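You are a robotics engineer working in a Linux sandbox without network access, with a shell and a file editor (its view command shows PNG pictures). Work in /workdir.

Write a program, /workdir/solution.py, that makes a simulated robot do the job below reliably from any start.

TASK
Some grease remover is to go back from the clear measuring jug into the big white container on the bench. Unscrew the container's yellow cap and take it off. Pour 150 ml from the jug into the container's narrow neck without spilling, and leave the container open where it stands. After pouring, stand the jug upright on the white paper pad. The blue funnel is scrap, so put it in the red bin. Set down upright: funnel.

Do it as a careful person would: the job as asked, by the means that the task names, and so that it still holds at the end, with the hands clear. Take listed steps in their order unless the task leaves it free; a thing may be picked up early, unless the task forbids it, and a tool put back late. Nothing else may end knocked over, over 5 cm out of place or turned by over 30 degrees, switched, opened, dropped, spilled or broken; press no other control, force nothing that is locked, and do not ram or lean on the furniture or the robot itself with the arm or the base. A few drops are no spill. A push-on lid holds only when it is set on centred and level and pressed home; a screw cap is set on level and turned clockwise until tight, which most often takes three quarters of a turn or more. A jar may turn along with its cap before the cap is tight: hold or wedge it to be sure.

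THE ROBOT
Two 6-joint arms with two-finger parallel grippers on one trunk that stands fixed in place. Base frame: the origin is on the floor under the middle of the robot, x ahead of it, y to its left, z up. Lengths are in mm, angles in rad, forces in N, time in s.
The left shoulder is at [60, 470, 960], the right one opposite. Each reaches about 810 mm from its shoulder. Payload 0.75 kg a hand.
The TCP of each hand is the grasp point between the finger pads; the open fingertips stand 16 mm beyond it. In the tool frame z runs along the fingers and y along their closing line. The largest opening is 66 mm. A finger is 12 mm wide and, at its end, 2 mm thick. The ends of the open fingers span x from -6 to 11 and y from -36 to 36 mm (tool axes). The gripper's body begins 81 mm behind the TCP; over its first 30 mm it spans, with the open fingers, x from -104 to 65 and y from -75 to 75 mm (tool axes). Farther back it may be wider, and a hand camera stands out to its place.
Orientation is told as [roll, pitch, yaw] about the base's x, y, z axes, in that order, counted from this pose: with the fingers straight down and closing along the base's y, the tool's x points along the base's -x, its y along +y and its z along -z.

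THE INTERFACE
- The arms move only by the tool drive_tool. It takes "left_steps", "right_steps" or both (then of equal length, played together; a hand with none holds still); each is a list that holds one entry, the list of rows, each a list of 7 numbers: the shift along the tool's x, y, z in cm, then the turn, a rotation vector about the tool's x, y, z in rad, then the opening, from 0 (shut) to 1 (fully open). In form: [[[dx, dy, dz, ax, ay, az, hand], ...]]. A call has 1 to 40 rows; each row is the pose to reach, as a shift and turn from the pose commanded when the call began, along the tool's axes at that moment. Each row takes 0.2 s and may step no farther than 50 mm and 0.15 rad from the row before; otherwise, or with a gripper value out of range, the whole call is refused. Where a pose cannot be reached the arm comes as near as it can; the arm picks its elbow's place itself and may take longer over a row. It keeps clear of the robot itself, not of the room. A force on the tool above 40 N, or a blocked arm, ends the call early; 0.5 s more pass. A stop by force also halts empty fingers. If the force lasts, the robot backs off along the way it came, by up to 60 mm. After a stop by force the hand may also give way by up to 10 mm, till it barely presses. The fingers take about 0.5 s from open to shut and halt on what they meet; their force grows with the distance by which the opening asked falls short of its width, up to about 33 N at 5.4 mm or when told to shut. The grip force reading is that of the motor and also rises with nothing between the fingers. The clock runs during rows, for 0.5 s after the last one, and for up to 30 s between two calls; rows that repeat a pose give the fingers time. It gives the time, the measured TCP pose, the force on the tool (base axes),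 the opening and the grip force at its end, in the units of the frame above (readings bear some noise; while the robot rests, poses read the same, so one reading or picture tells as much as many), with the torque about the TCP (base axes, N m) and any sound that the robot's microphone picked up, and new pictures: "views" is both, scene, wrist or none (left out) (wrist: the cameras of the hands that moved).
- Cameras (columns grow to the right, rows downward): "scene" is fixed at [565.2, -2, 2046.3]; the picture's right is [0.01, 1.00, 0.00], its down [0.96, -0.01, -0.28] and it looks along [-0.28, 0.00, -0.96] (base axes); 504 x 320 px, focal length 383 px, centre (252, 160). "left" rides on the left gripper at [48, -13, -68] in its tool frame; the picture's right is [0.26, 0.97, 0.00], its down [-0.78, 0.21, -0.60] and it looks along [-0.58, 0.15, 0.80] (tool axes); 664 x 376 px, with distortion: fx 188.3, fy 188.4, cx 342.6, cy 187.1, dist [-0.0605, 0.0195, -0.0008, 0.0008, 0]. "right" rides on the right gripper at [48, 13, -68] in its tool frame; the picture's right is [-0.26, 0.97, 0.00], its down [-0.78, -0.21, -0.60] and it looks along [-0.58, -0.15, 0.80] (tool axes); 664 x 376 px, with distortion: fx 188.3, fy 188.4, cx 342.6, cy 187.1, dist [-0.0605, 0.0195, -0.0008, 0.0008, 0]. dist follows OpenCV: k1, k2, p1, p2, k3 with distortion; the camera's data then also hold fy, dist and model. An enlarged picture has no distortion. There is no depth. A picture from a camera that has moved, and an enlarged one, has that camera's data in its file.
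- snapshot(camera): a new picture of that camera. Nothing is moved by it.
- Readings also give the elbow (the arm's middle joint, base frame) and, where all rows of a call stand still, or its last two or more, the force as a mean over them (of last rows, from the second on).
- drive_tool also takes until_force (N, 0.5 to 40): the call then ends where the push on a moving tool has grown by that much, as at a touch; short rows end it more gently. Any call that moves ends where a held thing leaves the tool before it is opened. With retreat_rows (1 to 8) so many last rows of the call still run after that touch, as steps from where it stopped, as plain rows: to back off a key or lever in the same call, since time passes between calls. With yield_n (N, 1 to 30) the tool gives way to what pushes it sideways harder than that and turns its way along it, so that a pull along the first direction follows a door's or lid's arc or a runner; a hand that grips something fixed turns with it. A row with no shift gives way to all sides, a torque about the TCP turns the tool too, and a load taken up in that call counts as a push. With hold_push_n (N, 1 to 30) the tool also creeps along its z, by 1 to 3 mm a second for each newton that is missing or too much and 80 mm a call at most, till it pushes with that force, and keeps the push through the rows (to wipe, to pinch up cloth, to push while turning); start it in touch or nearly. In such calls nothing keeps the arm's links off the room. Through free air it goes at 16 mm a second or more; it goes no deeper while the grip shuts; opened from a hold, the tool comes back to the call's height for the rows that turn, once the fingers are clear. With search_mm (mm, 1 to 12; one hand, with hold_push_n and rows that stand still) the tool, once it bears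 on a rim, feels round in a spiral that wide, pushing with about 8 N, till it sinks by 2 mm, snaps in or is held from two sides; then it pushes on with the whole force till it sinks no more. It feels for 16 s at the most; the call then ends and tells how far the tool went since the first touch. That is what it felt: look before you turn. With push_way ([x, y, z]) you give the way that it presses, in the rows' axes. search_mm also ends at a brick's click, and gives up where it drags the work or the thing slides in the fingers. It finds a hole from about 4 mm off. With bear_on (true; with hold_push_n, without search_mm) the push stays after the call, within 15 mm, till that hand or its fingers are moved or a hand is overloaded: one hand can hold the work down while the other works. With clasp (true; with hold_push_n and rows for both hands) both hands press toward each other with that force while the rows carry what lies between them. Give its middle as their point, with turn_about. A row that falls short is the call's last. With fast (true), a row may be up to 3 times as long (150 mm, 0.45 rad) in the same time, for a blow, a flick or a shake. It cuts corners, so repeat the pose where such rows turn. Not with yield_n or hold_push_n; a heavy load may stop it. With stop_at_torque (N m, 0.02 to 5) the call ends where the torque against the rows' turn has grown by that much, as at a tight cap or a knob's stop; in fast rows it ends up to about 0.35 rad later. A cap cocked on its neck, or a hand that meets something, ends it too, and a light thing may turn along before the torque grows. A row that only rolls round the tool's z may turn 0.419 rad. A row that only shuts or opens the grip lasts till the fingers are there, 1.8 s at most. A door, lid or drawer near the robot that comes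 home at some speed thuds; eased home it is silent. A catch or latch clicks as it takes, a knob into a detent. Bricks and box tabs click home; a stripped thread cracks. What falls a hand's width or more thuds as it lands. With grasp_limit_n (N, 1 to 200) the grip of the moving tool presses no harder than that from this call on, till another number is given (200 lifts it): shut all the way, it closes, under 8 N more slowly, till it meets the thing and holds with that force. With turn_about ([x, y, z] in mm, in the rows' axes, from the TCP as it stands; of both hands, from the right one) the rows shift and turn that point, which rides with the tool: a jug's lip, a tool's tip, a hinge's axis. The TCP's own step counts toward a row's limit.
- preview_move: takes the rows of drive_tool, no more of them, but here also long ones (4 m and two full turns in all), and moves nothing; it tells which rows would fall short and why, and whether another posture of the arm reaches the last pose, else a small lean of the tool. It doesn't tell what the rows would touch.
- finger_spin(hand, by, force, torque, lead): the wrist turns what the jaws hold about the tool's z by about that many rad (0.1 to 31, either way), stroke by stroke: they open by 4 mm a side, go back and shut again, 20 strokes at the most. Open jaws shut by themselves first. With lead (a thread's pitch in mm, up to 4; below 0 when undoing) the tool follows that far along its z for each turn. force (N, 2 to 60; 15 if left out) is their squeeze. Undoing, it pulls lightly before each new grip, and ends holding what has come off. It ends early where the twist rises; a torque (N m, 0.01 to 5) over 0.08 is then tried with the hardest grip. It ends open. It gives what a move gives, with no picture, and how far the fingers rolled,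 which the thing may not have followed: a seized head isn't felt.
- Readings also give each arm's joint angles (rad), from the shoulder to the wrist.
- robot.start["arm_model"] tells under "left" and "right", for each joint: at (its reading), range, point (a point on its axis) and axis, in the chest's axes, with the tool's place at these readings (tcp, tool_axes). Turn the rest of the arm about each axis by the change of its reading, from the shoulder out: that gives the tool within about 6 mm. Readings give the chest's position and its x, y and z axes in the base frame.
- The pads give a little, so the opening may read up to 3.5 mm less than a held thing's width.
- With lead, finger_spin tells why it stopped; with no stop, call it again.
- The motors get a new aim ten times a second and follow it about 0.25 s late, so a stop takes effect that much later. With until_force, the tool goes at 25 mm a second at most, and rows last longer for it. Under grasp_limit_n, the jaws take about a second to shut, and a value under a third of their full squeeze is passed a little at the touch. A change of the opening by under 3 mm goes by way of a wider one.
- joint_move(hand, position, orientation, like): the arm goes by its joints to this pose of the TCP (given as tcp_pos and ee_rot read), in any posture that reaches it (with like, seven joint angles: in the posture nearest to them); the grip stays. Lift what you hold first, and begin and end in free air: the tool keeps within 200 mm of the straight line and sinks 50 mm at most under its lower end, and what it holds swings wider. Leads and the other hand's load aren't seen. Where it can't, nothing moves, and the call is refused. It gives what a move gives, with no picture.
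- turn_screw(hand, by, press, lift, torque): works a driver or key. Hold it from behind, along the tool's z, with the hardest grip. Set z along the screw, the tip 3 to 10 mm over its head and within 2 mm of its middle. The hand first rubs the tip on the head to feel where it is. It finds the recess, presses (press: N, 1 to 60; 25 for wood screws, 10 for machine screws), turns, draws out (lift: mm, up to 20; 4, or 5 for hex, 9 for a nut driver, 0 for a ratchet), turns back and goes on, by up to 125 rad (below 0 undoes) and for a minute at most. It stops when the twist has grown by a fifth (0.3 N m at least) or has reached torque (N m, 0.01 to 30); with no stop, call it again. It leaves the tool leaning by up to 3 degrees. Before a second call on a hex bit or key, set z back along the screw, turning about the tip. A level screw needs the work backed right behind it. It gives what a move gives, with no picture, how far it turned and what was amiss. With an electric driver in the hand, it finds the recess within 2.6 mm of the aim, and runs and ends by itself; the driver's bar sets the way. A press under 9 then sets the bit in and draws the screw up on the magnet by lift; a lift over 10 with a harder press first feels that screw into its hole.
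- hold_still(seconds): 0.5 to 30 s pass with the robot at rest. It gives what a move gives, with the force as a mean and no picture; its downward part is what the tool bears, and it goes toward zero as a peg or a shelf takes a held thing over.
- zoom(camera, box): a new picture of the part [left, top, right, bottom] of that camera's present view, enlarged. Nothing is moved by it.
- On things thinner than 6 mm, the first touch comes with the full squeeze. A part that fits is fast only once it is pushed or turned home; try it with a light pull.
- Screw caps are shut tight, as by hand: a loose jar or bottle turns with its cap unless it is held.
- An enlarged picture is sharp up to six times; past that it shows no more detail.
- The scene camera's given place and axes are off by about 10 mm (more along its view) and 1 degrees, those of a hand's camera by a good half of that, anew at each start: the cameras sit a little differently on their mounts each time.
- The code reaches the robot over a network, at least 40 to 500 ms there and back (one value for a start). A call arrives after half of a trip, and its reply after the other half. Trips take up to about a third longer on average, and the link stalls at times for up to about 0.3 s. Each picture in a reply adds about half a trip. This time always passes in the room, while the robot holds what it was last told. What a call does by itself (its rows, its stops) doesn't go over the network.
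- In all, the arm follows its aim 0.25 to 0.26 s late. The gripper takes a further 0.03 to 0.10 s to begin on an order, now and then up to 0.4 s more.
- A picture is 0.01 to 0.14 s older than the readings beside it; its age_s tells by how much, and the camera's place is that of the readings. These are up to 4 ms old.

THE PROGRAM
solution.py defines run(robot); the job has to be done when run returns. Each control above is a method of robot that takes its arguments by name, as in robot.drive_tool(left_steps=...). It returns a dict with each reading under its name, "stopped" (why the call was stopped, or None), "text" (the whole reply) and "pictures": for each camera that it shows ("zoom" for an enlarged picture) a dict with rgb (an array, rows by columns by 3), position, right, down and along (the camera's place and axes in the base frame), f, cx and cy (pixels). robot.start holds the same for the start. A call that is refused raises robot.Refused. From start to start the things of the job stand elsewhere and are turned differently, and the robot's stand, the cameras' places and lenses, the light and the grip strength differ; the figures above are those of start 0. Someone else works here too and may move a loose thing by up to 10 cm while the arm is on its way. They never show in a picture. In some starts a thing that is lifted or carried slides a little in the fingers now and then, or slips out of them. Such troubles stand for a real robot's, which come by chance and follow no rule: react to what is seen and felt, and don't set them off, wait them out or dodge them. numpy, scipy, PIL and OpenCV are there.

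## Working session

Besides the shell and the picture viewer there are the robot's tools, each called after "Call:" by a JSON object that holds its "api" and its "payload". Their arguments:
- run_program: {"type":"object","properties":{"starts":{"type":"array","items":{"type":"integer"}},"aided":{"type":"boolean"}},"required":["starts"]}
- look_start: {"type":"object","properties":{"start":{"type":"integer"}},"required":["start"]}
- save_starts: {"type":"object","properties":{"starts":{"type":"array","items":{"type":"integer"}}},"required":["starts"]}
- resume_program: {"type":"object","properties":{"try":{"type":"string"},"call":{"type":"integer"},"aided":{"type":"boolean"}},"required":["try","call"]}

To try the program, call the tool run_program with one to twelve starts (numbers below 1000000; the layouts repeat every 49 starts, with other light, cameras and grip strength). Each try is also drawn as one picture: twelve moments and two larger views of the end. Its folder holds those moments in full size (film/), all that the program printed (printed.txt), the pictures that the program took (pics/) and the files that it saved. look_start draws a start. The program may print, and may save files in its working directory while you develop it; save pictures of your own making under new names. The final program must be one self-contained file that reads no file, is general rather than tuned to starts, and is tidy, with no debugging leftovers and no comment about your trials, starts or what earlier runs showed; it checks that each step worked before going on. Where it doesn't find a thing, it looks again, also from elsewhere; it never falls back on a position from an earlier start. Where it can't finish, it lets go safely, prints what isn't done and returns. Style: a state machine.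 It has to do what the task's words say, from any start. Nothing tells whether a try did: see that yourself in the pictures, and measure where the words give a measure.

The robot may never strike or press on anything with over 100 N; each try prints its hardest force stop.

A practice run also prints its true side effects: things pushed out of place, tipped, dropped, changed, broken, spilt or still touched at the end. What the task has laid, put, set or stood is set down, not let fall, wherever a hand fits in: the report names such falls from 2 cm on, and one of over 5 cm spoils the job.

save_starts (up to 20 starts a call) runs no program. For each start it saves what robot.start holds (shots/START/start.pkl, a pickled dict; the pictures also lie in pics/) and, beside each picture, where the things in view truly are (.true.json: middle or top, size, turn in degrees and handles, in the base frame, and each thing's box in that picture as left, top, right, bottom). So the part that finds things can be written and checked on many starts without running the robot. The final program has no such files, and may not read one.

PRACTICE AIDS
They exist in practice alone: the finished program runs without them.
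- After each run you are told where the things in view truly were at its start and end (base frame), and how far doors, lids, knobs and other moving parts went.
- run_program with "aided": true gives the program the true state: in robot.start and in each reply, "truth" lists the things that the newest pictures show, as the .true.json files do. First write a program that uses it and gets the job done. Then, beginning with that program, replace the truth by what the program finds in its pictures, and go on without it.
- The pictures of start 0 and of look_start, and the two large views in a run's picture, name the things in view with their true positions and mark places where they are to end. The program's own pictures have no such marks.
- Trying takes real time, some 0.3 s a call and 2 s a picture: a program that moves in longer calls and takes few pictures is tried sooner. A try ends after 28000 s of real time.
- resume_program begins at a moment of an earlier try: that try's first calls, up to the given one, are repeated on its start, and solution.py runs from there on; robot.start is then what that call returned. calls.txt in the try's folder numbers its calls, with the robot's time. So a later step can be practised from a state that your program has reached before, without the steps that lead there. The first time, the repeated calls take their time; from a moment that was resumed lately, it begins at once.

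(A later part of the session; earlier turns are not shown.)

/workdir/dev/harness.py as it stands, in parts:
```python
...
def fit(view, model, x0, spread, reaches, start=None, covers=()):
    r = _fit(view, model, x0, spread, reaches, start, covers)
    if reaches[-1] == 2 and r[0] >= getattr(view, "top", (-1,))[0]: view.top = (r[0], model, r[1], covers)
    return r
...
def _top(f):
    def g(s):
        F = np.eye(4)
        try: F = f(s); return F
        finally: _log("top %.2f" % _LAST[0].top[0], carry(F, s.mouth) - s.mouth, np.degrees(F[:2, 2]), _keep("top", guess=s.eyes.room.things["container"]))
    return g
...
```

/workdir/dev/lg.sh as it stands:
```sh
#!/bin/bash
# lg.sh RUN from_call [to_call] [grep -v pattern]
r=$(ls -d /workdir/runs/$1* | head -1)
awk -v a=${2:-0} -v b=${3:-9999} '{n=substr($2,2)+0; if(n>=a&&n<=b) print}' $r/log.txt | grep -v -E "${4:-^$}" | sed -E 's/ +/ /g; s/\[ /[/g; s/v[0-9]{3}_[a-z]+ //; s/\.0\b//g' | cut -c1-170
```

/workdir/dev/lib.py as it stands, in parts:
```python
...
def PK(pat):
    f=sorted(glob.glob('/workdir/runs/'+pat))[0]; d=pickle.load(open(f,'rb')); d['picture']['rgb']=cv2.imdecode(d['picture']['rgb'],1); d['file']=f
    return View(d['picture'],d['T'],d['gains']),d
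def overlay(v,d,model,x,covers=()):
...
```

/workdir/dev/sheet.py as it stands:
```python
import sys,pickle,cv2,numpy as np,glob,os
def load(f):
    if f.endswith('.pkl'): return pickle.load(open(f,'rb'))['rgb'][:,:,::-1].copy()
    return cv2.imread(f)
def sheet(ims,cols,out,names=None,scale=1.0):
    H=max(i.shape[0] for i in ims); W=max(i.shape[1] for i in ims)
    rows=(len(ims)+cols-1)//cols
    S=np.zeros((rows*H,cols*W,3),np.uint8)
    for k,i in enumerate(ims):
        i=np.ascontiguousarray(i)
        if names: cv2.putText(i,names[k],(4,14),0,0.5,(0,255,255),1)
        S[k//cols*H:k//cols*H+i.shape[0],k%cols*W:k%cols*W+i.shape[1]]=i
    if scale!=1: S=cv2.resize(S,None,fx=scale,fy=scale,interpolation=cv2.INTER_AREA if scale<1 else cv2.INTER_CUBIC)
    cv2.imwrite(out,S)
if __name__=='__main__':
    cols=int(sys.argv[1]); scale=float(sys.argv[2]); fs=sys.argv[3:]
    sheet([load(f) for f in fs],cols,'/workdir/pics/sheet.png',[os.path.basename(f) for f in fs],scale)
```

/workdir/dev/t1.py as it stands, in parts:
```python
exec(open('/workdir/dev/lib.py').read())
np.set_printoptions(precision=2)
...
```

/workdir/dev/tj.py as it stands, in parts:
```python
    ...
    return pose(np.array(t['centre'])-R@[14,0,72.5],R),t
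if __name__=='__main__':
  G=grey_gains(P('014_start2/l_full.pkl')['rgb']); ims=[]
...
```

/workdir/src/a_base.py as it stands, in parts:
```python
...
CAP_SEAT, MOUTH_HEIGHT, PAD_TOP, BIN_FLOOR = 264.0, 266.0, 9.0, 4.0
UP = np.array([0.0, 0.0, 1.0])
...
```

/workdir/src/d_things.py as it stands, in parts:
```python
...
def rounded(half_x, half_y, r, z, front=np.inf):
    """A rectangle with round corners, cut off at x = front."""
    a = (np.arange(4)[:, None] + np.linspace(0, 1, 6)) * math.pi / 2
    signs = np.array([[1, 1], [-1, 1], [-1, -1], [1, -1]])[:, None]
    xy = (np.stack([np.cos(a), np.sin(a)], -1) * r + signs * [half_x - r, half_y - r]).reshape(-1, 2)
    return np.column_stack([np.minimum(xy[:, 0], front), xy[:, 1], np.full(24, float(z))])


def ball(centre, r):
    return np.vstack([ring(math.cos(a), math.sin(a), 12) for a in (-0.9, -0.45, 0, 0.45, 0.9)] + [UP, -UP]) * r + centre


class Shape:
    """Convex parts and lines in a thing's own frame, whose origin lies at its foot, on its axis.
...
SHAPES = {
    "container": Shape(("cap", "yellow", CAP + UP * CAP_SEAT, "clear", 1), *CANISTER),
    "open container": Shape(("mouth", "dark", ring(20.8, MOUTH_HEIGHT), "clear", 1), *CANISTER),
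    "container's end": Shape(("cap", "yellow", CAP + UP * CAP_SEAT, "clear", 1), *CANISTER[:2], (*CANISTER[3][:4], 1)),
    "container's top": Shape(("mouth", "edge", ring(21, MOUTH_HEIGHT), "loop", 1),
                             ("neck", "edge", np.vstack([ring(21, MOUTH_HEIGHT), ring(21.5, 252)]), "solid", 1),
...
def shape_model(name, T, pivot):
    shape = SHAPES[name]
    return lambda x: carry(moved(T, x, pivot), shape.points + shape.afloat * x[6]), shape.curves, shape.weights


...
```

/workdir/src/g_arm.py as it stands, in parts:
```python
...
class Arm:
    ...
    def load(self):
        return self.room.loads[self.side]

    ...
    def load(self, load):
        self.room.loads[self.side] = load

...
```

View /workdir/pics/sheet.png

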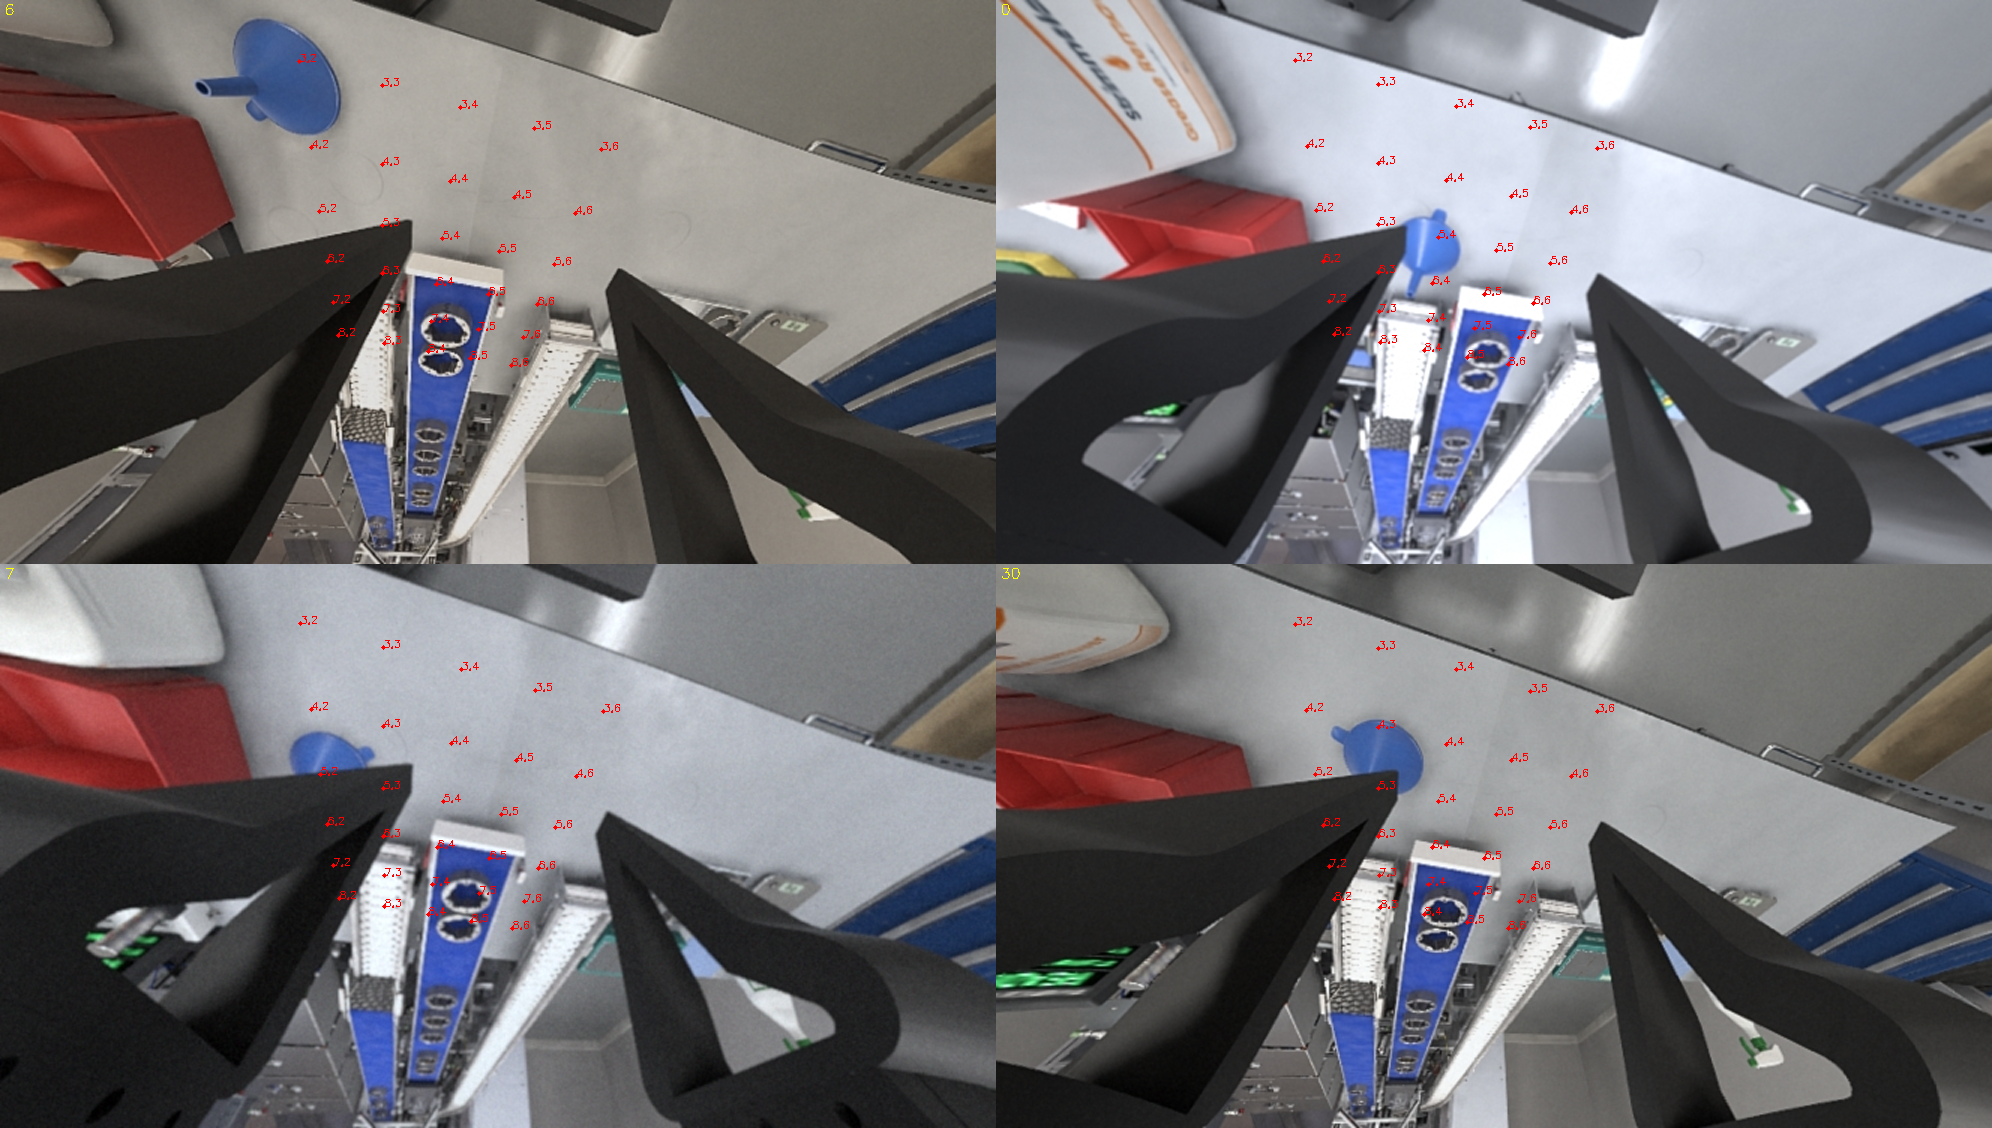

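```bash
cd /workdir; python3 - <<'E'
import glob,json
L=json.load(open('/workdir/dev/layouts.json'))
out=[]
for s in range(39):
    r={}
    for f in glob.glob(f'/workdir/shots/{s}/pics/*.true.json'):
        d=json.load(open(f)); d=d if isinstance(d,list) else d.get('things',d)
        for t in d: r.setdefault(t['name'],[]).append(t.get('centre',t.get('middle',t.get('top'))))
    ring=min(r.get('steel ring',[[0,0]]))[:2]; hg=r.get('height gauge',[[0,0]])[0][:2]; b=L[str(s)]['bin']
    out.append(f"{s}: bin {b[0]:.0f},{b[1]:.0f} ring {ring[0]:.0f},{ring[1]:.0f} g {hg[0]:.0f},{hg[1]:.0f} fun {L[str(s)]['funnel'][0]:.0f},{L[str(s)]['funnel'][1]:.0f}")
for i in range(0,39,2): print(' | '.join(out[i:i+2]))
E
dev/lg.sh 034_start30 195 240 | cut -c1-140
```

```text
0: bin 555,90 ring 0,0 g 0,0 fun 514,403 | 1: bin 447,10 ring 607,490 g 0,0 fun 291,258
2: bin 464,10 ring 607,490 g 0,0 fun 337,340 | 3: bin 535,-40 ring 657,440 g 0,0 fun 400,234
4: bin 439,60 ring 607,540 g 0,0 fun 408,296 | 5: bin 553,10 ring 0,0 g 0,0 fun 531,273
6: bin 467,-40 ring 607,440 g 0,0 fun 331,193 | 7: bin 463,10 ring 607,490 g 0,0 fun 476,255
8: bin 454,10 ring 607,490 g 0,0 fun 544,214 | 9: bin 440,10 ring 607,490 g 0,0 fun 368,278
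10: bin 505,-16 ring 607,440 g 0,0 fun 388,296 | 11: bin 555,40 ring 657,490 g 0,0 fun 445,302
12: bin 515,-40 ring 657,440 g 0,0 fun 523,193 | 13: bin 475,10 ring 607,490 g 0,0 fun 306,295
14: bin 451,10 ring 607,490 g 0,0 fun 492,264 | 15: bin 562,10 ring 0,0 g 0,0 fun 495,328
16: bin 505,-11 ring 607,440 g 0,0 fun 444,204 | 17: bin 509,10 ring 657,490 g 0,0 fun 352,228
18: bin 505,39 ring 607,490 g 0,0 fun 365,255 | 19: bin 505,42 ring 607,490 g 0,0 fun 393,319
20: bin 446,10 ring 607,490 g 0,0 fun 285,291 | 21: bin 505,42 ring 607,490 g 0,0 fun 514,289
22: bin 484,10 ring 657,490 g 0,0 fun 395,341 | 23: bin 466,60 ring 607,540 g 0,0 fun 362,379
24: bin 471,10 ring 607,490 g 0,0 fun 397,290 | 25: bin 518,60 ring 657,540 g 0,0 fun 389,303
26: bin 605,34 ring 0,0 g 0,0 fun 517,264 | 27: bin 439,-40 ring 607,440 g 0,0 fun 365,198
28: bin 505,-19 ring 607,440 g 0,0 fun 344,232 | 29: bin 465,60 ring 607,540 g 0,0 fun 388,373
30: bin 555,42 ring 657,490 g 0,0 fun 449,344 | 31: bin 461,10 ring 607,490 g 0,0 fun 373,352
32: bin 505,-27 ring 607,490 g 0,0 fun 457,190 | 33: bin 447,10 ring 607,490 g 0,0 fun 407,297
34: bin 576,10 ring 0,0 g 0,0 fun 516,277 | 35: bin 500,-40 ring 657,440 g 0,0 fun 364,195
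36: bin 459,10 ring 607,490 g 0,0 fun 545,261 | 37: bin 555,-8 ring 657,440 g 0,0 fun 554,261
38: bin 510,-40 ring 657,440 g 0,0 fun 327,195
 337.6 #195 JUG 0.71 ml 145.1 (163.8) tilt 61.20 head -64 roll 1.4 lip [-1.9 -0.2 34.3] jug=[435, -49, 1144] y-39 t62
 341.1 #196 mv right [454. -48. 1224.] err [-1.2 0.6 0.6] 0.2deg w 5.7 F [-2.3, -0.7, -7.7] bend 1.27
 341.1 #197 JUG 0.77 ml 151.2 (163.8) tilt 62.28 head -43 roll 0.7 lip [-1.5 2.8 31.3] jug=[434, -50, 1143] y-37 t63
 343 #198 mv right [454. -46. 1231.] err [0.1 1. 3.4] 1.0deg w 5.7 F [2.4, 5.4, -2.5] bend 1.26
 343 #199 JUG 0.67 ml 148.4 (162) tilt 62.93 head -33 roll 2.5 lip [-2.1 -0.7 36.2] jug=[436, -47, 1149] y-39 t64
 344.8 #200 mv right [453. -46. 1230.] err [-0.4 -0.4 0.5] 0.3deg w 5.7 F [2.3, 0.4, -5.2] bend 1.26
 344.8 #201 JUG 0.73 ml 149.4 (161.1) tilt 64.06 head -14 roll 1.5 lip [-2.7 2.7 32.4] jug=[435, -48, 1147] y-37 t65
 346.5 #202 mv right [453. -46. 1233.] err [1.3 -1.8 0.6] 1.2deg w 5.7 F [0.6, 0.5, -4] bend 1.26
 346.5 #203 JUG 0.77 ml 152.9 (160.2) tilt 67.31 head 38 roll 0.4 lip [-7.8 4.3 28.8] jug=[438, -50, 1149] y-37 t67
 348.6 #204 mv right [449. -39. 1240.] err [-0.2 0.3 0.3] 0.7deg w 5.7 F [4.3, 6.7, 0] bend 1.26
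 348.6 #205 JUG 0.77 ml 150.1 (155.3) tilt 67.67 head 39 roll 2.3 lip [-0.5 1.9 34.7] jug=[436, -41, 1156] y-39 t67
 351.1 #206 mv right [455. -49. 1229.] err [-1.5 1.3 -1.6] 0.6deg w 5.7 F [4, 3.4, -4.1] bend 1.26
 352.5 #207 grip right [455. -51. 1230.] err [-1.1 -0.1 0. ] 0.4deg w 5.7 F [4.2, 2, -3.2] bend 1.26
 357.4 #208 mv right [545. -124. 1147.] err [3.1 -4.5 -11.1] 2.1deg w 5.7 F [-3.8, 0, 0.2] bend 1.31
 358.9 #209 mv right [542. -116. 1158.] err [-0.3 3.2 0. ] 0.8deg w 5.7 F [-8.6, -4.6, -9.1] bend 1.29
 358.9 #210 JUG 0.79 ml 160.8 (150.1) tilt 23.63 head -784 roll -0.2 lip [-62. -6.7 72.8] jug=[488, -86, 1111] y-41 t23
 361.1 #211 mv right [538. -114. 1144.] err [2.5 0.5 -6.4] 0.4deg w 5.7 F [18.5, 9.4, 0.2] bend 1.33
 361.1 #212 JUG 0.84 ml 162.9 (150.1) tilt 24.05 head -779 roll -0 lip [-58.2 -2.7 57.8] jug=[484, -86, 1097] y-40 t24
 363.4 #213 mv right [531. -114. 1153.] err [-3.3 -0.6 1.8] 0.5deg w 5.7 F [1.3, 2.4, -11.4] bend 1.33
 363.4 #214 JUG 0.80 ml 162.9 (150.1) tilt 24.28 head -775 roll -0.2 lip [-54.2 3.9 66. ] jug=[477, -87, 1105] y-39 t24
 366.2 #215 mv right [519. -101. 1172.] err [1.3 -0.7 5.1] 0.9deg w 5.7 F [0.9, 0.4, -10.1] bend 1.32
 366.2 #216 JUG 0.84 ml 163.7 (162.9) tilt 33.02 head -636 roll 0.5 lip [-40.2 -0.9 58.1] jug=[472, -78, 1114] y-40 t33
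 369.2 #217 mv right [498. -84. 1187.] err [-0.2 0.5 1.5] 0.2deg w 5.7 F [8.7, 6.7, -4.7] bend 1.32
 369.2 #218 JUG 0.81 ml 165.5 (162.9) tilt 43.12 head -461 roll -0 lip [-24. 0.7 42.8] jug=[459, -69, 1118] y-39 t43
 372.1 #219 mv right [475. -64. 1200.] err [-0.1 -0.5 -2. ] 0.5deg w 5.7 F [4.3, 1.1, -8.8] bend 1.31
 372.1 #220 JUG 0.72 ml 150.3 (162.9) tilt 51.50 head -278 roll 1.8 lip [-7.3 -2.6 34.7] jug=[443, -56, 1125] y-39 t52
 375.2 #221 mv right [457. -46. 1224.] err [-1.9 -2.6 5.1] 0.5deg w 5.7 F [-6.3, -13.4, -9] bend 1.23
 375.2 #222 JUG 0.69 ml 149 (162.9) tilt 61.19 head -65 roll -0.4 lip [-0.7 4.9 34.4] jug=[433, -49, 1143] y-32 t62
 375.2 #223 neck 0.88 [8.72 8.51 31.07] [-0.95 4.65] container=[358, 22, 941] y124 t0
 375.2 #224 JUG 0.71 ml 145.4 (162.9) tilt 61.28 head -63 roll -0.6 lip [-0.6 5. 34.4] jug=[433, -49, 1144] y-32 t62
 378.6 #225 mv right [460. -43. 1222.] err [1.3 1.6 -1.4] 0.4deg w 5.7 F [-7.1, -9.4, -5.5] bend 1.22
 378.6 #226 JUG 0.74 ml 151.9 (162.9) tilt 62.88 head -33 roll -0.7 lip [-3. -0.7 26.5] jug=[439, -46, 1139] y-33 t63
 380.4 #227 mv right [459. -42. 1223.] err [-1.5 1.5 0.8] 0.3deg w 5.7 F [-4, -7.9, -4.3] bend 1.22
 380.4 #228 JUG 0.74 ml 150.8 (162.9) tilt 62.45 head -41 roll -0.5 lip [-1.1 -2.4 29.2] jug=[439, -44, 1141] y-35 t63
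 382.2 #229 mv right [460. -42. 1223.] err [0.2 1. 0.8] 0.3deg w 5.7 F [-1.4, -6.6, -3.6] bend 1.22
 382.2 #230 JUG 0.73 ml 151.4 (162.9) tilt 62.17 head -46 roll -0.4 lip [-2.2 -3.3 29.5] jug=[439, -45, 1141] y-36 t63
 384.1 #231 mv right [459. -42. 1221.] err [-0.8 0.6 -1.5] 0.6deg w 5.7 F [-3.8, -4.5, -3.6] bend 1.22
 384.1 #232 JUG 0.73 ml 148.5 (162.9) tilt 61.54 head -58 roll -0.6 lip [0.1 -2. 28.7] jug=[437, -44, 1139] y-34 t62
 385.9 #233 mv right [460. -42. 1222.] err [0.3 -0.4 0.2] 0.3deg w 5.7 F [-3.5, -0.8, -0.3] bend 1.22
 385.9 #234 JUG 0.74 ml 154 (162.9) tilt 62.65 head -37 roll -0.6 lip [-2.7 -2.3 27.3] jug=[439, -46, 1139] y-35 t63
 387.9 #235 mv right [461. -45. 1214.] err [2.7 1.6 -11.7] 1.1deg w 5.7 F [10.2, 17.7, 3.2] bend 1.24
 389.4 #236 mv right [467. -56. 1221.] err [1.4 -4.4 4.1] 0.3deg w 5.7 F [9.4, 16, 0.8] bend 1.25
 390.9 #237 grip right [467. -57. 1221.] err [1.6 -4.9 4.6] 0.3deg w 5.7 F [9.2, 14.3, 0] bend 1.25
 395 #238 mv right [539. -115. 1161.] err [-2.3 0.3 0.8] 1.1deg w 5.7 F [-2, 0.2, 0.2] bend 1.29
 395 #238 SETBACK the lip does not come to rest over the neck
 395 #238 STATE survey cpu 69 real 2022
 400.7 #239 mv left [243. 625. 1155.] err [-4.7 -3.5 0.3] 0.4deg w 46 F [8.7, 5.3, 6.4] bend 1.51
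 400.7 #239 plan hold the load aside right 1.1
 406.4 #240 mv right [478. -568. 1129.] err [-1.6 -3.9 9.4] 1.5deg w 5.7 F [14.1, -2.5, -0.7] bend 1.99
```

```bash
cd /workdir; cat > dev/pourstat.py <<'E'
import glob,re,sys,numpy as np
for f in sorted(sum((glob.glob(f'/workdir/runs/{p}*/log.txt') for p in sys.argv[1:]),[])):
    R=[]
    for l in open(f):
        m=re.search(r'JUG (\S+) ml (\S+) \((\S+)\) tilt (\S+) head (\S+) roll (\S+) lip \[\s*(\S+)\s+(\S+)\s+(\S+?)\s*\]',l)
        if m: R.append([float(l.split()[0])]+[float(x) for x in m.groups()])
    if len(R)<20: continue
    R=np.array(R); t,sc,ml,est,tilt,head,roll=R.T[:7]
    hi=np.flatnonzero(tilt>50); end=hi[np.flatnonzero(np.diff(np.append(hi,9999))>1)[0]]; 
    if end+2>=len(R): continue
    full=np.median(ml[1:4]); pre=[k for k in hi if k<=end and head[k]<15 and est[k]>full-4 and tilt[k]>52]; post=ml[end+1:end+4]
    fl=[k for k in hi if k<=end and head[k]>25]; lip=R[fl,7:10]-[-3,0,31]
    print(f.split('/')[3],'full %.0f pre %+.0f(%d) last3 %s est %.0f post %s bias %+.0f | sc %.2f-%.2f n %d %.0fs headmax %.0f lipmax %s'%(full,ml[pre].mean()-full,len(pre),ml[end-2:end+1].round(0),est[end],post.round(0),ml[end-1:end+1].mean()-np.median(post),sc[:end].min(),np.median(sc),len(fl),t[end]-t[fl[0]],head[fl].max(),np.abs(lip).max(0).round(0)))
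E
python3 dev/pourstat.py 032 034; grep -h -E "top |neck " runs/034*/log.txt | awk '/top/{print; getline; print}' | cut -c1-75 | paste - - | sed -E 's/ +/ /g; s/v[0-9]+_[a-z]*//g'
```

```text
032_start1 full 307 pre -10(4) last3 [160. 157. 151.] est 157 post [161. 161. 158.] bias -7 | sc 0.64-0.70 n 34 48s headmax 62 lipmax [2. 4. 3.]
032_start3 full 306 pre -19(6) last3 [154. 153. 147.] est 153 post [158. 155. 152.] bias -5 | sc 0.57-0.69 n 37 54s headmax 85 lipmax [2. 3. 9.]
032_start4 full 307 pre -9(7) last3 [153. 154. 152.] est 154 post [157. 158. 154.] bias -4 | sc 0.61-0.66 n 48 53s headmax 72 lipmax [3. 3. 6.]
032_start5 full 306 pre -15(7) last3 [160. 156. 150.] est 156 post [147. 160. 157.] bias -4 | sc 0.56-0.64 n 26 50s headmax 70 lipmax [ 4.  7. 14.]
034_start0 full 302 pre -16(5) last3 [154. 150. 146.] est 150 post [159. 167. 160.] bias -12 | sc 0.51-0.68 n 24 42s headmax 78 lipmax [4. 5. 4.]
034_start10 full 307 pre -10(5) last3 [159. 159. 151.] est 159 post [159. 157. 159.] bias -4 | sc 0.62-0.71 n 33 54s headmax 65 lipmax [8. 4. 9.]
034_start11 full 307 pre -16(6) last3 [161. 159. 154.] est 159 post [158. 161. 161.] bias -4 | sc 0.62-0.76 n 30 49s headmax 64 lipmax [4. 4. 4.]
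034_start2 full 308 pre -9(4) last3 [163. 162. 146.] est 162 post [166. 161. 166.] bias -11 | sc 0.66-0.77 n 36 41s headmax 71 lipmax [4. 4. 5.]
034_start26 full 306 pre -18(3) last3 [154. 155. 148.] est 155 post [155. 168. 162.] bias -10 | sc 0.61-0.69 n 39 50s headmax 65 lipmax [ 2.  5. 10.]
034_start30 full 304 pre -19(4) last3 [161. 156. 151.] est 156 post [165. 163. 164.] bias -10 | sc 0.51-0.76 n 23 44s headmax 73 lipmax [4. 5. 5.]
034_start7 full 306 pre -9(5) last3 [160. 146. 153.] est 154 post [155. 154. 156.] bias -6 | sc 0.64-0.72 n 37 51s headmax 70 lipmax [3. 4. 5.]
034_start8 full 307 pre -12(5) last3 [155. 154. 152.] est 154 post [175. 170. 173.] bias -20 | sc 0.53-0.71 n 39 43s headmax 63 lipmax [2. 3. 3.]
034_start9 full 305 pre -12(7) last3 [162. 154. 151.] est 154 post [163. 163. 164.] bias -11 | sc 0.59-0.66 n 24 42s headmax 75 lipmax [3. 4. 3.]
 191.9 #95 top 0.48 [ 7.69 1.63 21.65] [1.51 2.28] 	 191.9 #96 neck 0.99 [ 6.08 1.55 20.59] [2.08 1.79]  container=[3
 193.8 #91 top 0.45 [ -2.45 -7.39 -12.21] [-3.34 -3.56] 	 193.8 #92 neck 0.76 [-0.85 3.86 -9.91] [-0.63 -1.7 ]  container=
 246.6 #115 top 0.50 [-21.74 6.29 17.77] [1.17 1.74] 	 246.6 #116 neck 0.91 [-19.72 11.28 22.12] [1.43 2.33]  containe
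 199.0 #108 top 0.57 [-20.02 4.79 5.94] [-1.71 2.43] 	 199.0 #109 neck 0.97 [-14.45 12.67 5.47] [-1.61 1.38]  contai
 226.9 #123 top 0.52 [ 5.12 -5.47 23.88] [0.94 2.91] 	 226.9 #124 neck 0.82 [ 4.27 -3.83 23.31] [2.46 2.54]  container=[
 223.5 #104 top 0.47 [ 8.42 9.8 29.66] [-1.2 7.95] 	 223.5 #105 neck 0.93 [ 7.57 9.48 30.17] [-0.95 4.65]  container
 418.7 #248 top 0.51 [ 9.39 10.15 29.31] [-0.79 4.37] 	 418.7 #249 neck 0.94 [ 7.77 8.93 28.8 ] [-1.03 4.53]  container
 497.7 #292 top 0.45 [ 8.65 10.04 31.29] [-2.22 0.37] 	 497.7 #293 neck 0.96 [ 7.11 8.97 30.15] [-1.03 4.51]  container
 179.4 #89 top 0.59 [-8.82 1.86 22.1 ] [0.68 3.65] 	 179.4 #90 neck 0.96 [-7.92 5.56 22.07] [0.38 2.95]  container=[3
 196.2 #105 top 0.50 [ -2.21 2.71 -24.72] [-2.32 -3.61] 	 196.2 #106 neck 0.98 [ -3.11 3.29 -25.95] [-2.1 -3.84]  contai
 208.9 #97 top 0.56 [ 11.27 -10.24 23.44] [0.04 2.77] 	 208.9 #98 neck 0.96 [ 10.02 -11.57 22.69] [-0.36 3.92]  contain
```

```bash
cd /workdir; python3 dev/sheet.py 3 0.8 $(for s in 0 7 26 30 2 8 9 10 11; do ls runs/034_start$s/*_top.jpg | head -1; done)
```

```text
(no output)
```

View /workdir/pics/sheet.png

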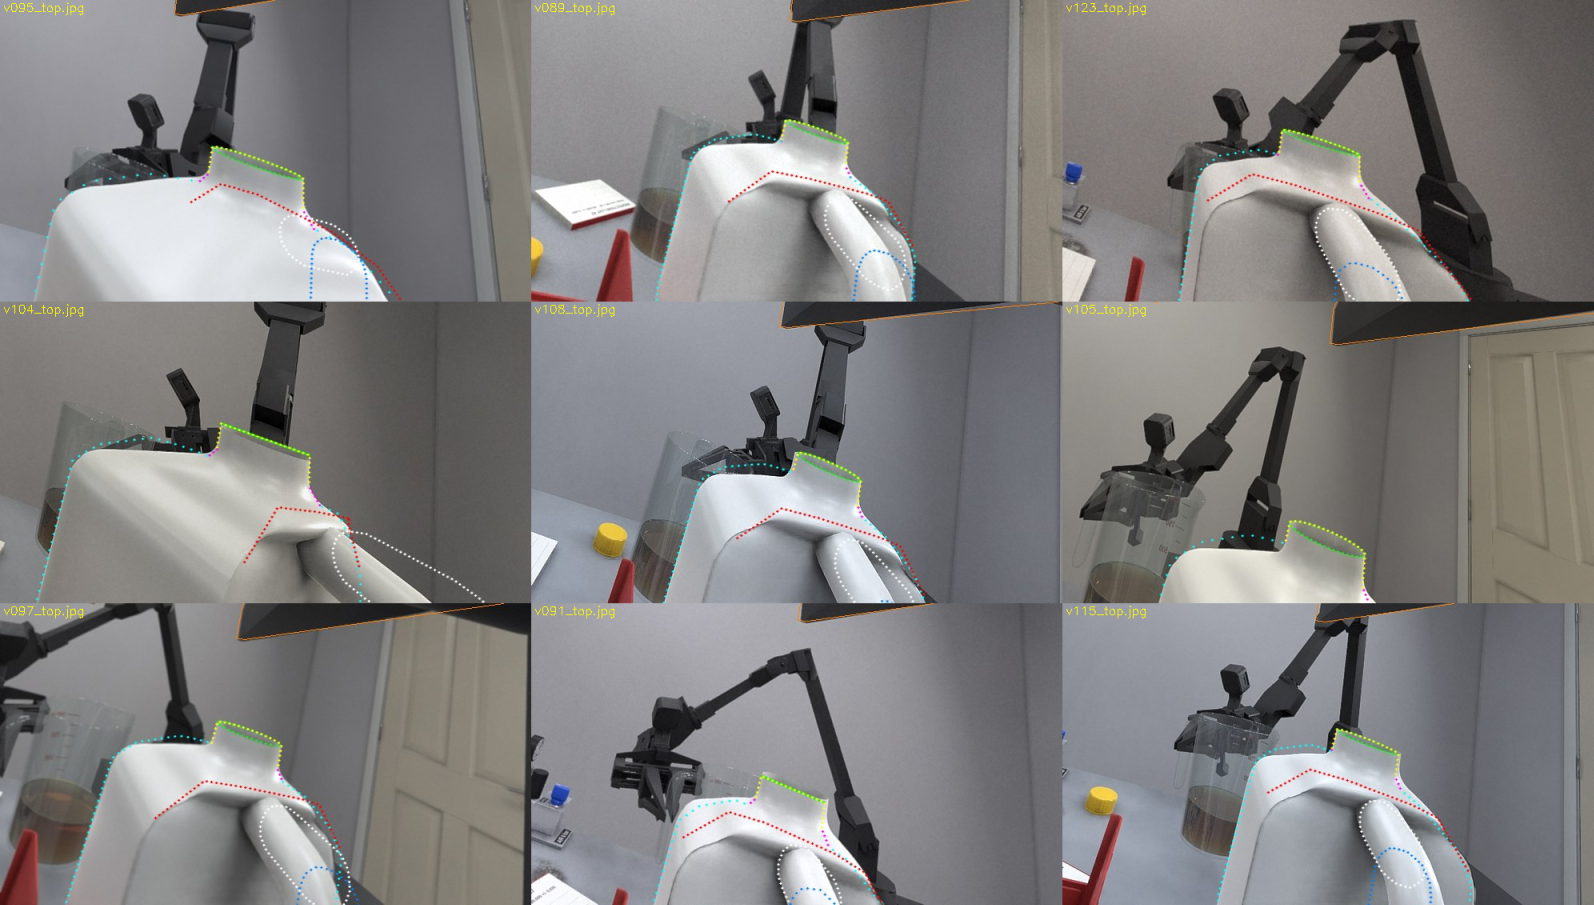

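```bash
cd /workdir; cat > dev/ttop.py <<'E'
exec(open('/workdir/dev/lib.py').read())
data=[]
for f in sorted(glob.glob('/workdir/runs/034*/v*_top.pk')):
    v,d=PK(f[len('/workdir/runs/'):]); n=int(f.split('/v')[1][:3]); _,e=PK(f[len('/workdir/runs/'):].replace('%03d_top'%n,'%03d_neck'%(n+1)))
    data.append((v,d,e['frame']@d['guess']))
def shape(p):
    return Shape(("mouth", "edge", ring(21, MOUTH_HEIGHT), "loop", 1),
      ("neck", "edge", np.vstack([ring(21, MOUTH_HEIGHT), ring(21.5, 252)]), "solid", 1),
      ("flare", "edge", np.vstack([ring(21.5, 252), ring(p[0], p[1])]), "solid", 0.3),
      ("chest", "edge", np.vstack([rounded(92, p[10], 34, 127, 25.5), rounded(92, p[10], 34, p[2], 25.5), rounded(p[3], p[4], 30, p[5], 25.5), rounded(p[6], p[7], 20, p[8], 25.5)]), "solid", 1),
      ("bow", "faint", np.vstack([ball([p[11], 0, p[12]], p[9]), ball([p[13], 0, p[14]], p[9])]), "clear", 0.4))
def sc(p):
    SHAPES['t']=shape(p); r=[]
    for v,d,C in data:
        r.append(fit(v,shape_model('t',C,UP*266),np.zeros(7),[1,1,1,.005,.005,.05,0],(6,4,3,2),covers=d['covers'])[0])
    return np.array(r)
if __name__=='__main__':
    p=np.array([32,238,216,84,56,226,45,28,240,11.5,64,45,229,71,222.]); best=sc(p).mean(); print(best)
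    for it,step in enumerate((3,3,2,1.5,1)):
        for i in range(len(p)):
            for s in (step,-step):
                q=p.copy(); q[i]+=s*(0.3 if i in(9,10) else 1); r=sc(q).mean()
                if r>best: p,best=q,r; break
        print(it,round(best,3),p.round(1).tolist(),flush=True)
    SHAPES['t']=shape(p); ims=[]
    for v,d,C in data:
        m=shape_model('t',C,UP*266); s,x=fit(v,m,np.zeros(7),[1,1,1,.005,.005,.05,0],(6,4,3,2),covers=d['covers']); ims.append(overlay(v,d,m,x)); print(round(s,2),end=' ')
    sheet(ims[:5]+ims[7:],3,'/workdir/pics/sheet.png',None,0.8)
E
time python3 dev/ttop.py
```

```text
0.5680751936268276
0 0.601 [35.0, 241.0, 213.0, 81.0, 53.0, 226.0, 48.0, 25.0, 240.0, 11.5, 63.1, 45.0, 229.0, 71.0, 222.0]
1 0.619 [38.0, 241.0, 216.0, 81.0, 53.0, 226.0, 48.0, 25.0, 240.0, 11.5, 63.1, 42.0, 229.0, 68.0, 222.0]
2 0.641 [40.0, 241.0, 216.0, 83.0, 53.0, 226.0, 50.0, 27.0, 240.0, 12.1, 63.1, 42.0, 229.0, 66.0, 222.0]
3 0.644 [40.0, 241.0, 216.0, 81.5, 53.0, 226.0, 50.0, 27.0, 240.0, 12.1, 63.1, 42.0, 229.0, 66.0, 222.0]
4 0.648 [40.0, 241.0, 217.0, 81.5, 53.0, 226.0, 49.0, 27.0, 240.0, 12.1, 62.8, 42.0, 229.0, 67.0, 222.0]
0.53 0.52 0.65 0.72 0.67 0.67 0.62 0.61 0.77 0.59 0.77 
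real	0m21.516s
user	0m21.382s
sys	0m0.122s
```

View /workdir/pics/sheet.png

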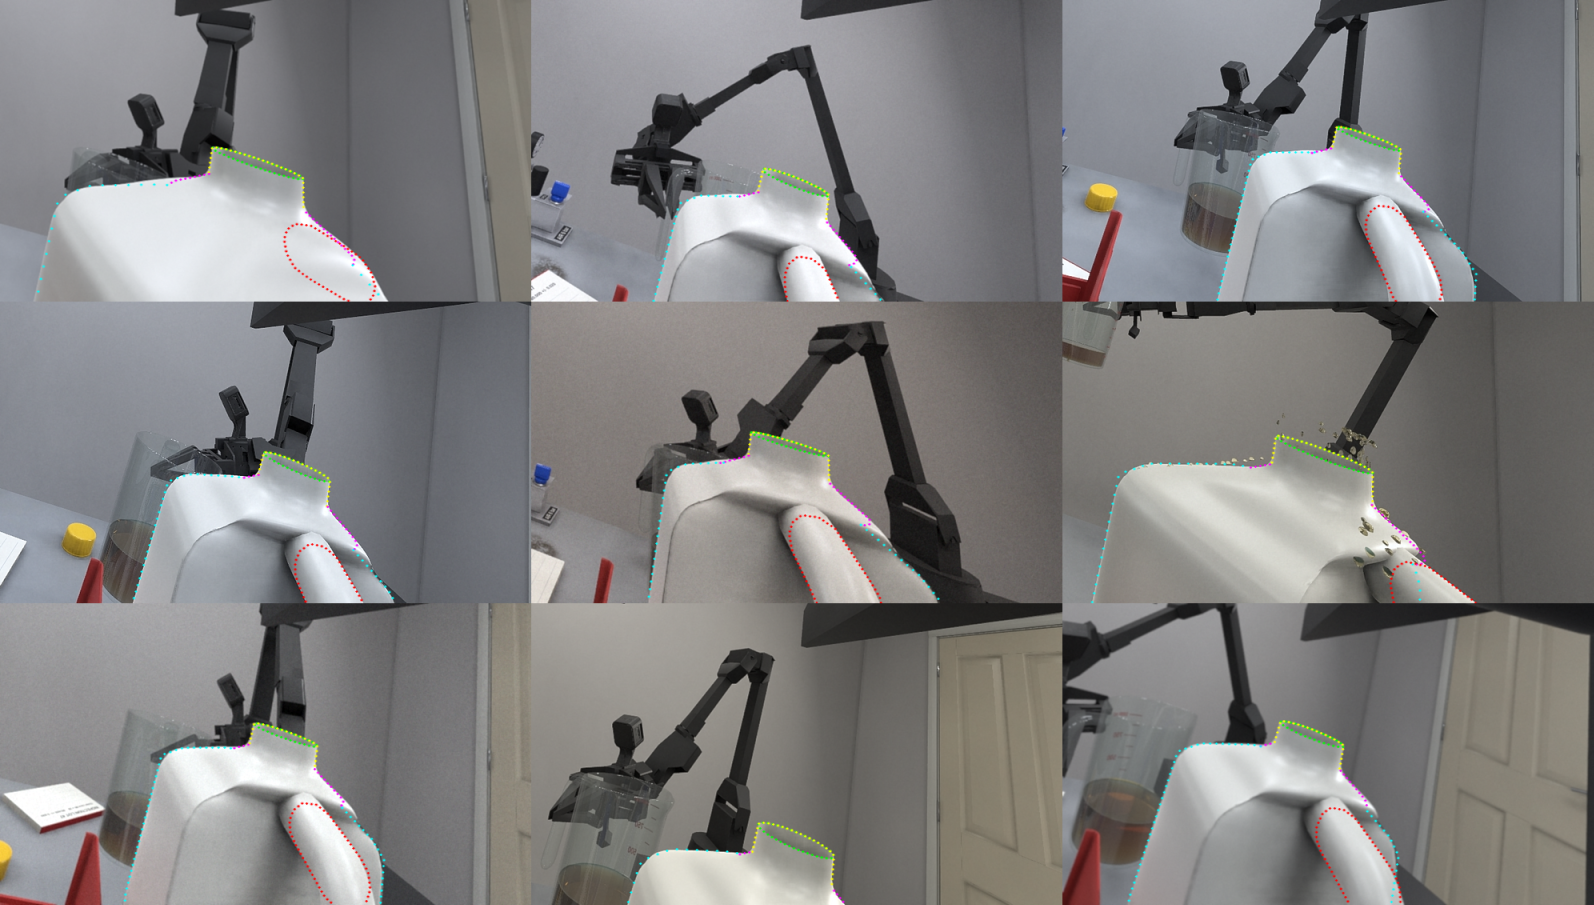

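```bash
cd /workdir; python3 - <<'E'
exec(open('/workdir/dev/lib.py').read())
ims=[];names=[]
for p in ('034_start30/v223_neck','034_start30/v249_neck','034_start30/v293_neck'):
    v,d=PK(p+'.pk'); ims.append(cv2.rotate(d['picture']['rgb'][:,:,::-1].copy(),cv2.ROTATE_180)); names.append(p)
for s in (30,0,7):
    f=sorted(glob.glob(f'/workdir/runs/034_start{s}/v*opencontainer.pk'))[-1]; v,d=PK(f[14:]); ims.append(d['picture']['rgb'][:,:,::-1].copy()); names.append(f[14:])
sheet(ims,3,'/workdir/pics/sheet.png',names,0.9)
E
```

```text
(no output)
```

View /workdir/pics/sheet.png

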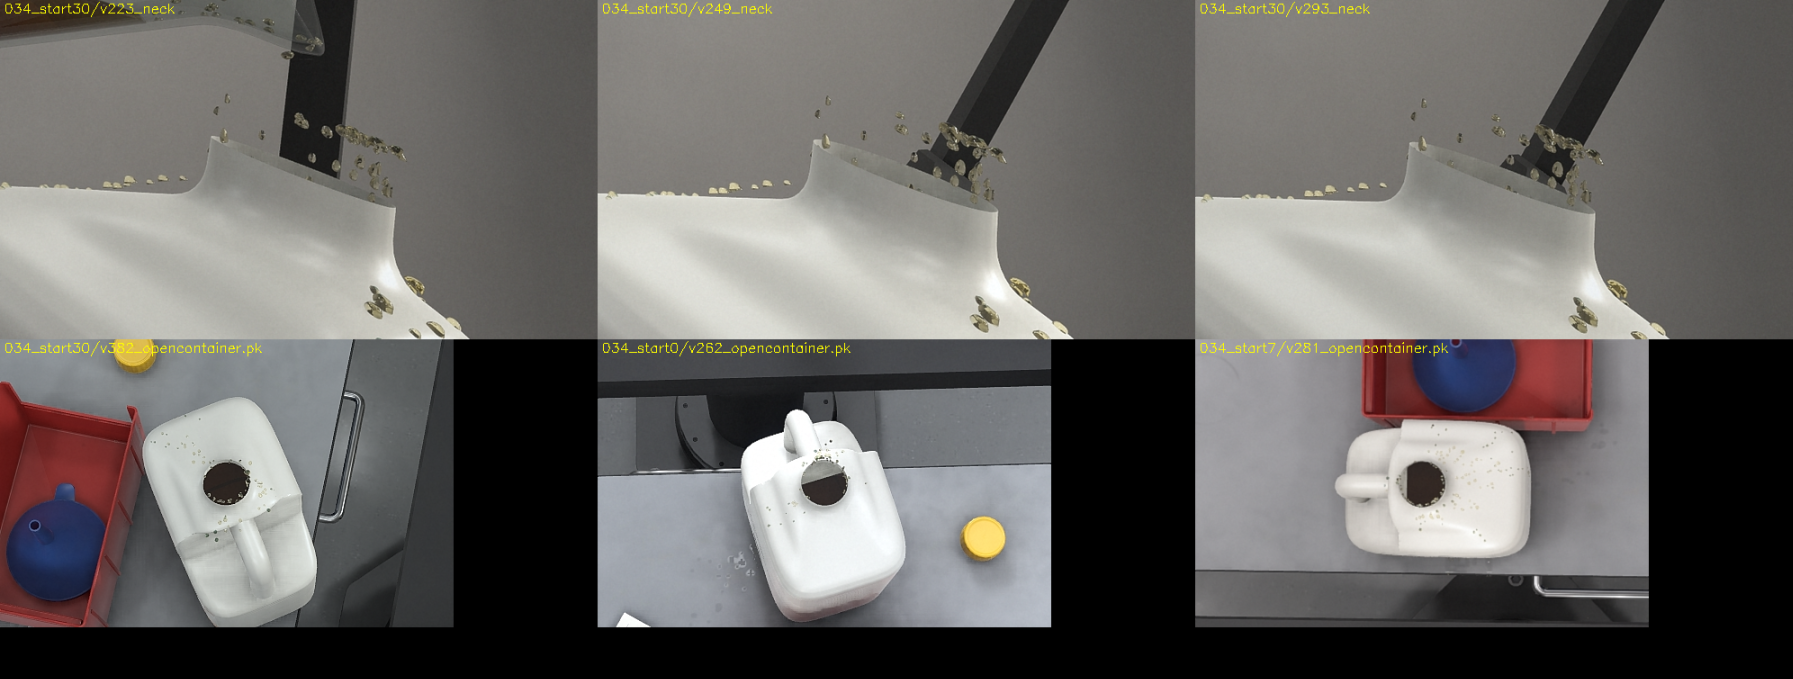

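```bash
cd /workdir; ls runs/034_start0 | grep -v -E "^v[0-9]|^state"; grep -rl -i "spil" runs --include=*.txt --include=*.json | head; python3 - <<'E'
exec(open('/workdir/dev/lib.py').read())
ims=[];names=[]
for r in ('032_start1','032_start3','032_start4','032_start5','034_start2','034_start8','034_start9','034_start10','034_start11','034_start26','034_start0','034_start7'):
    f=sorted(glob.glob(f'/workdir/runs/{r}/v*opencontainer.pk'))[-1]; v,d=PK(f[14:]); ims.append(d['picture']['rgb'][:,:,::-1].copy()); names.append(r)
sheet(ims,4,'/workdir/pics/sheet.png',names,0.95)
E
```

```text
calls.txt
film
film.png
log.txt
pics
printed.txt
solution.py
```

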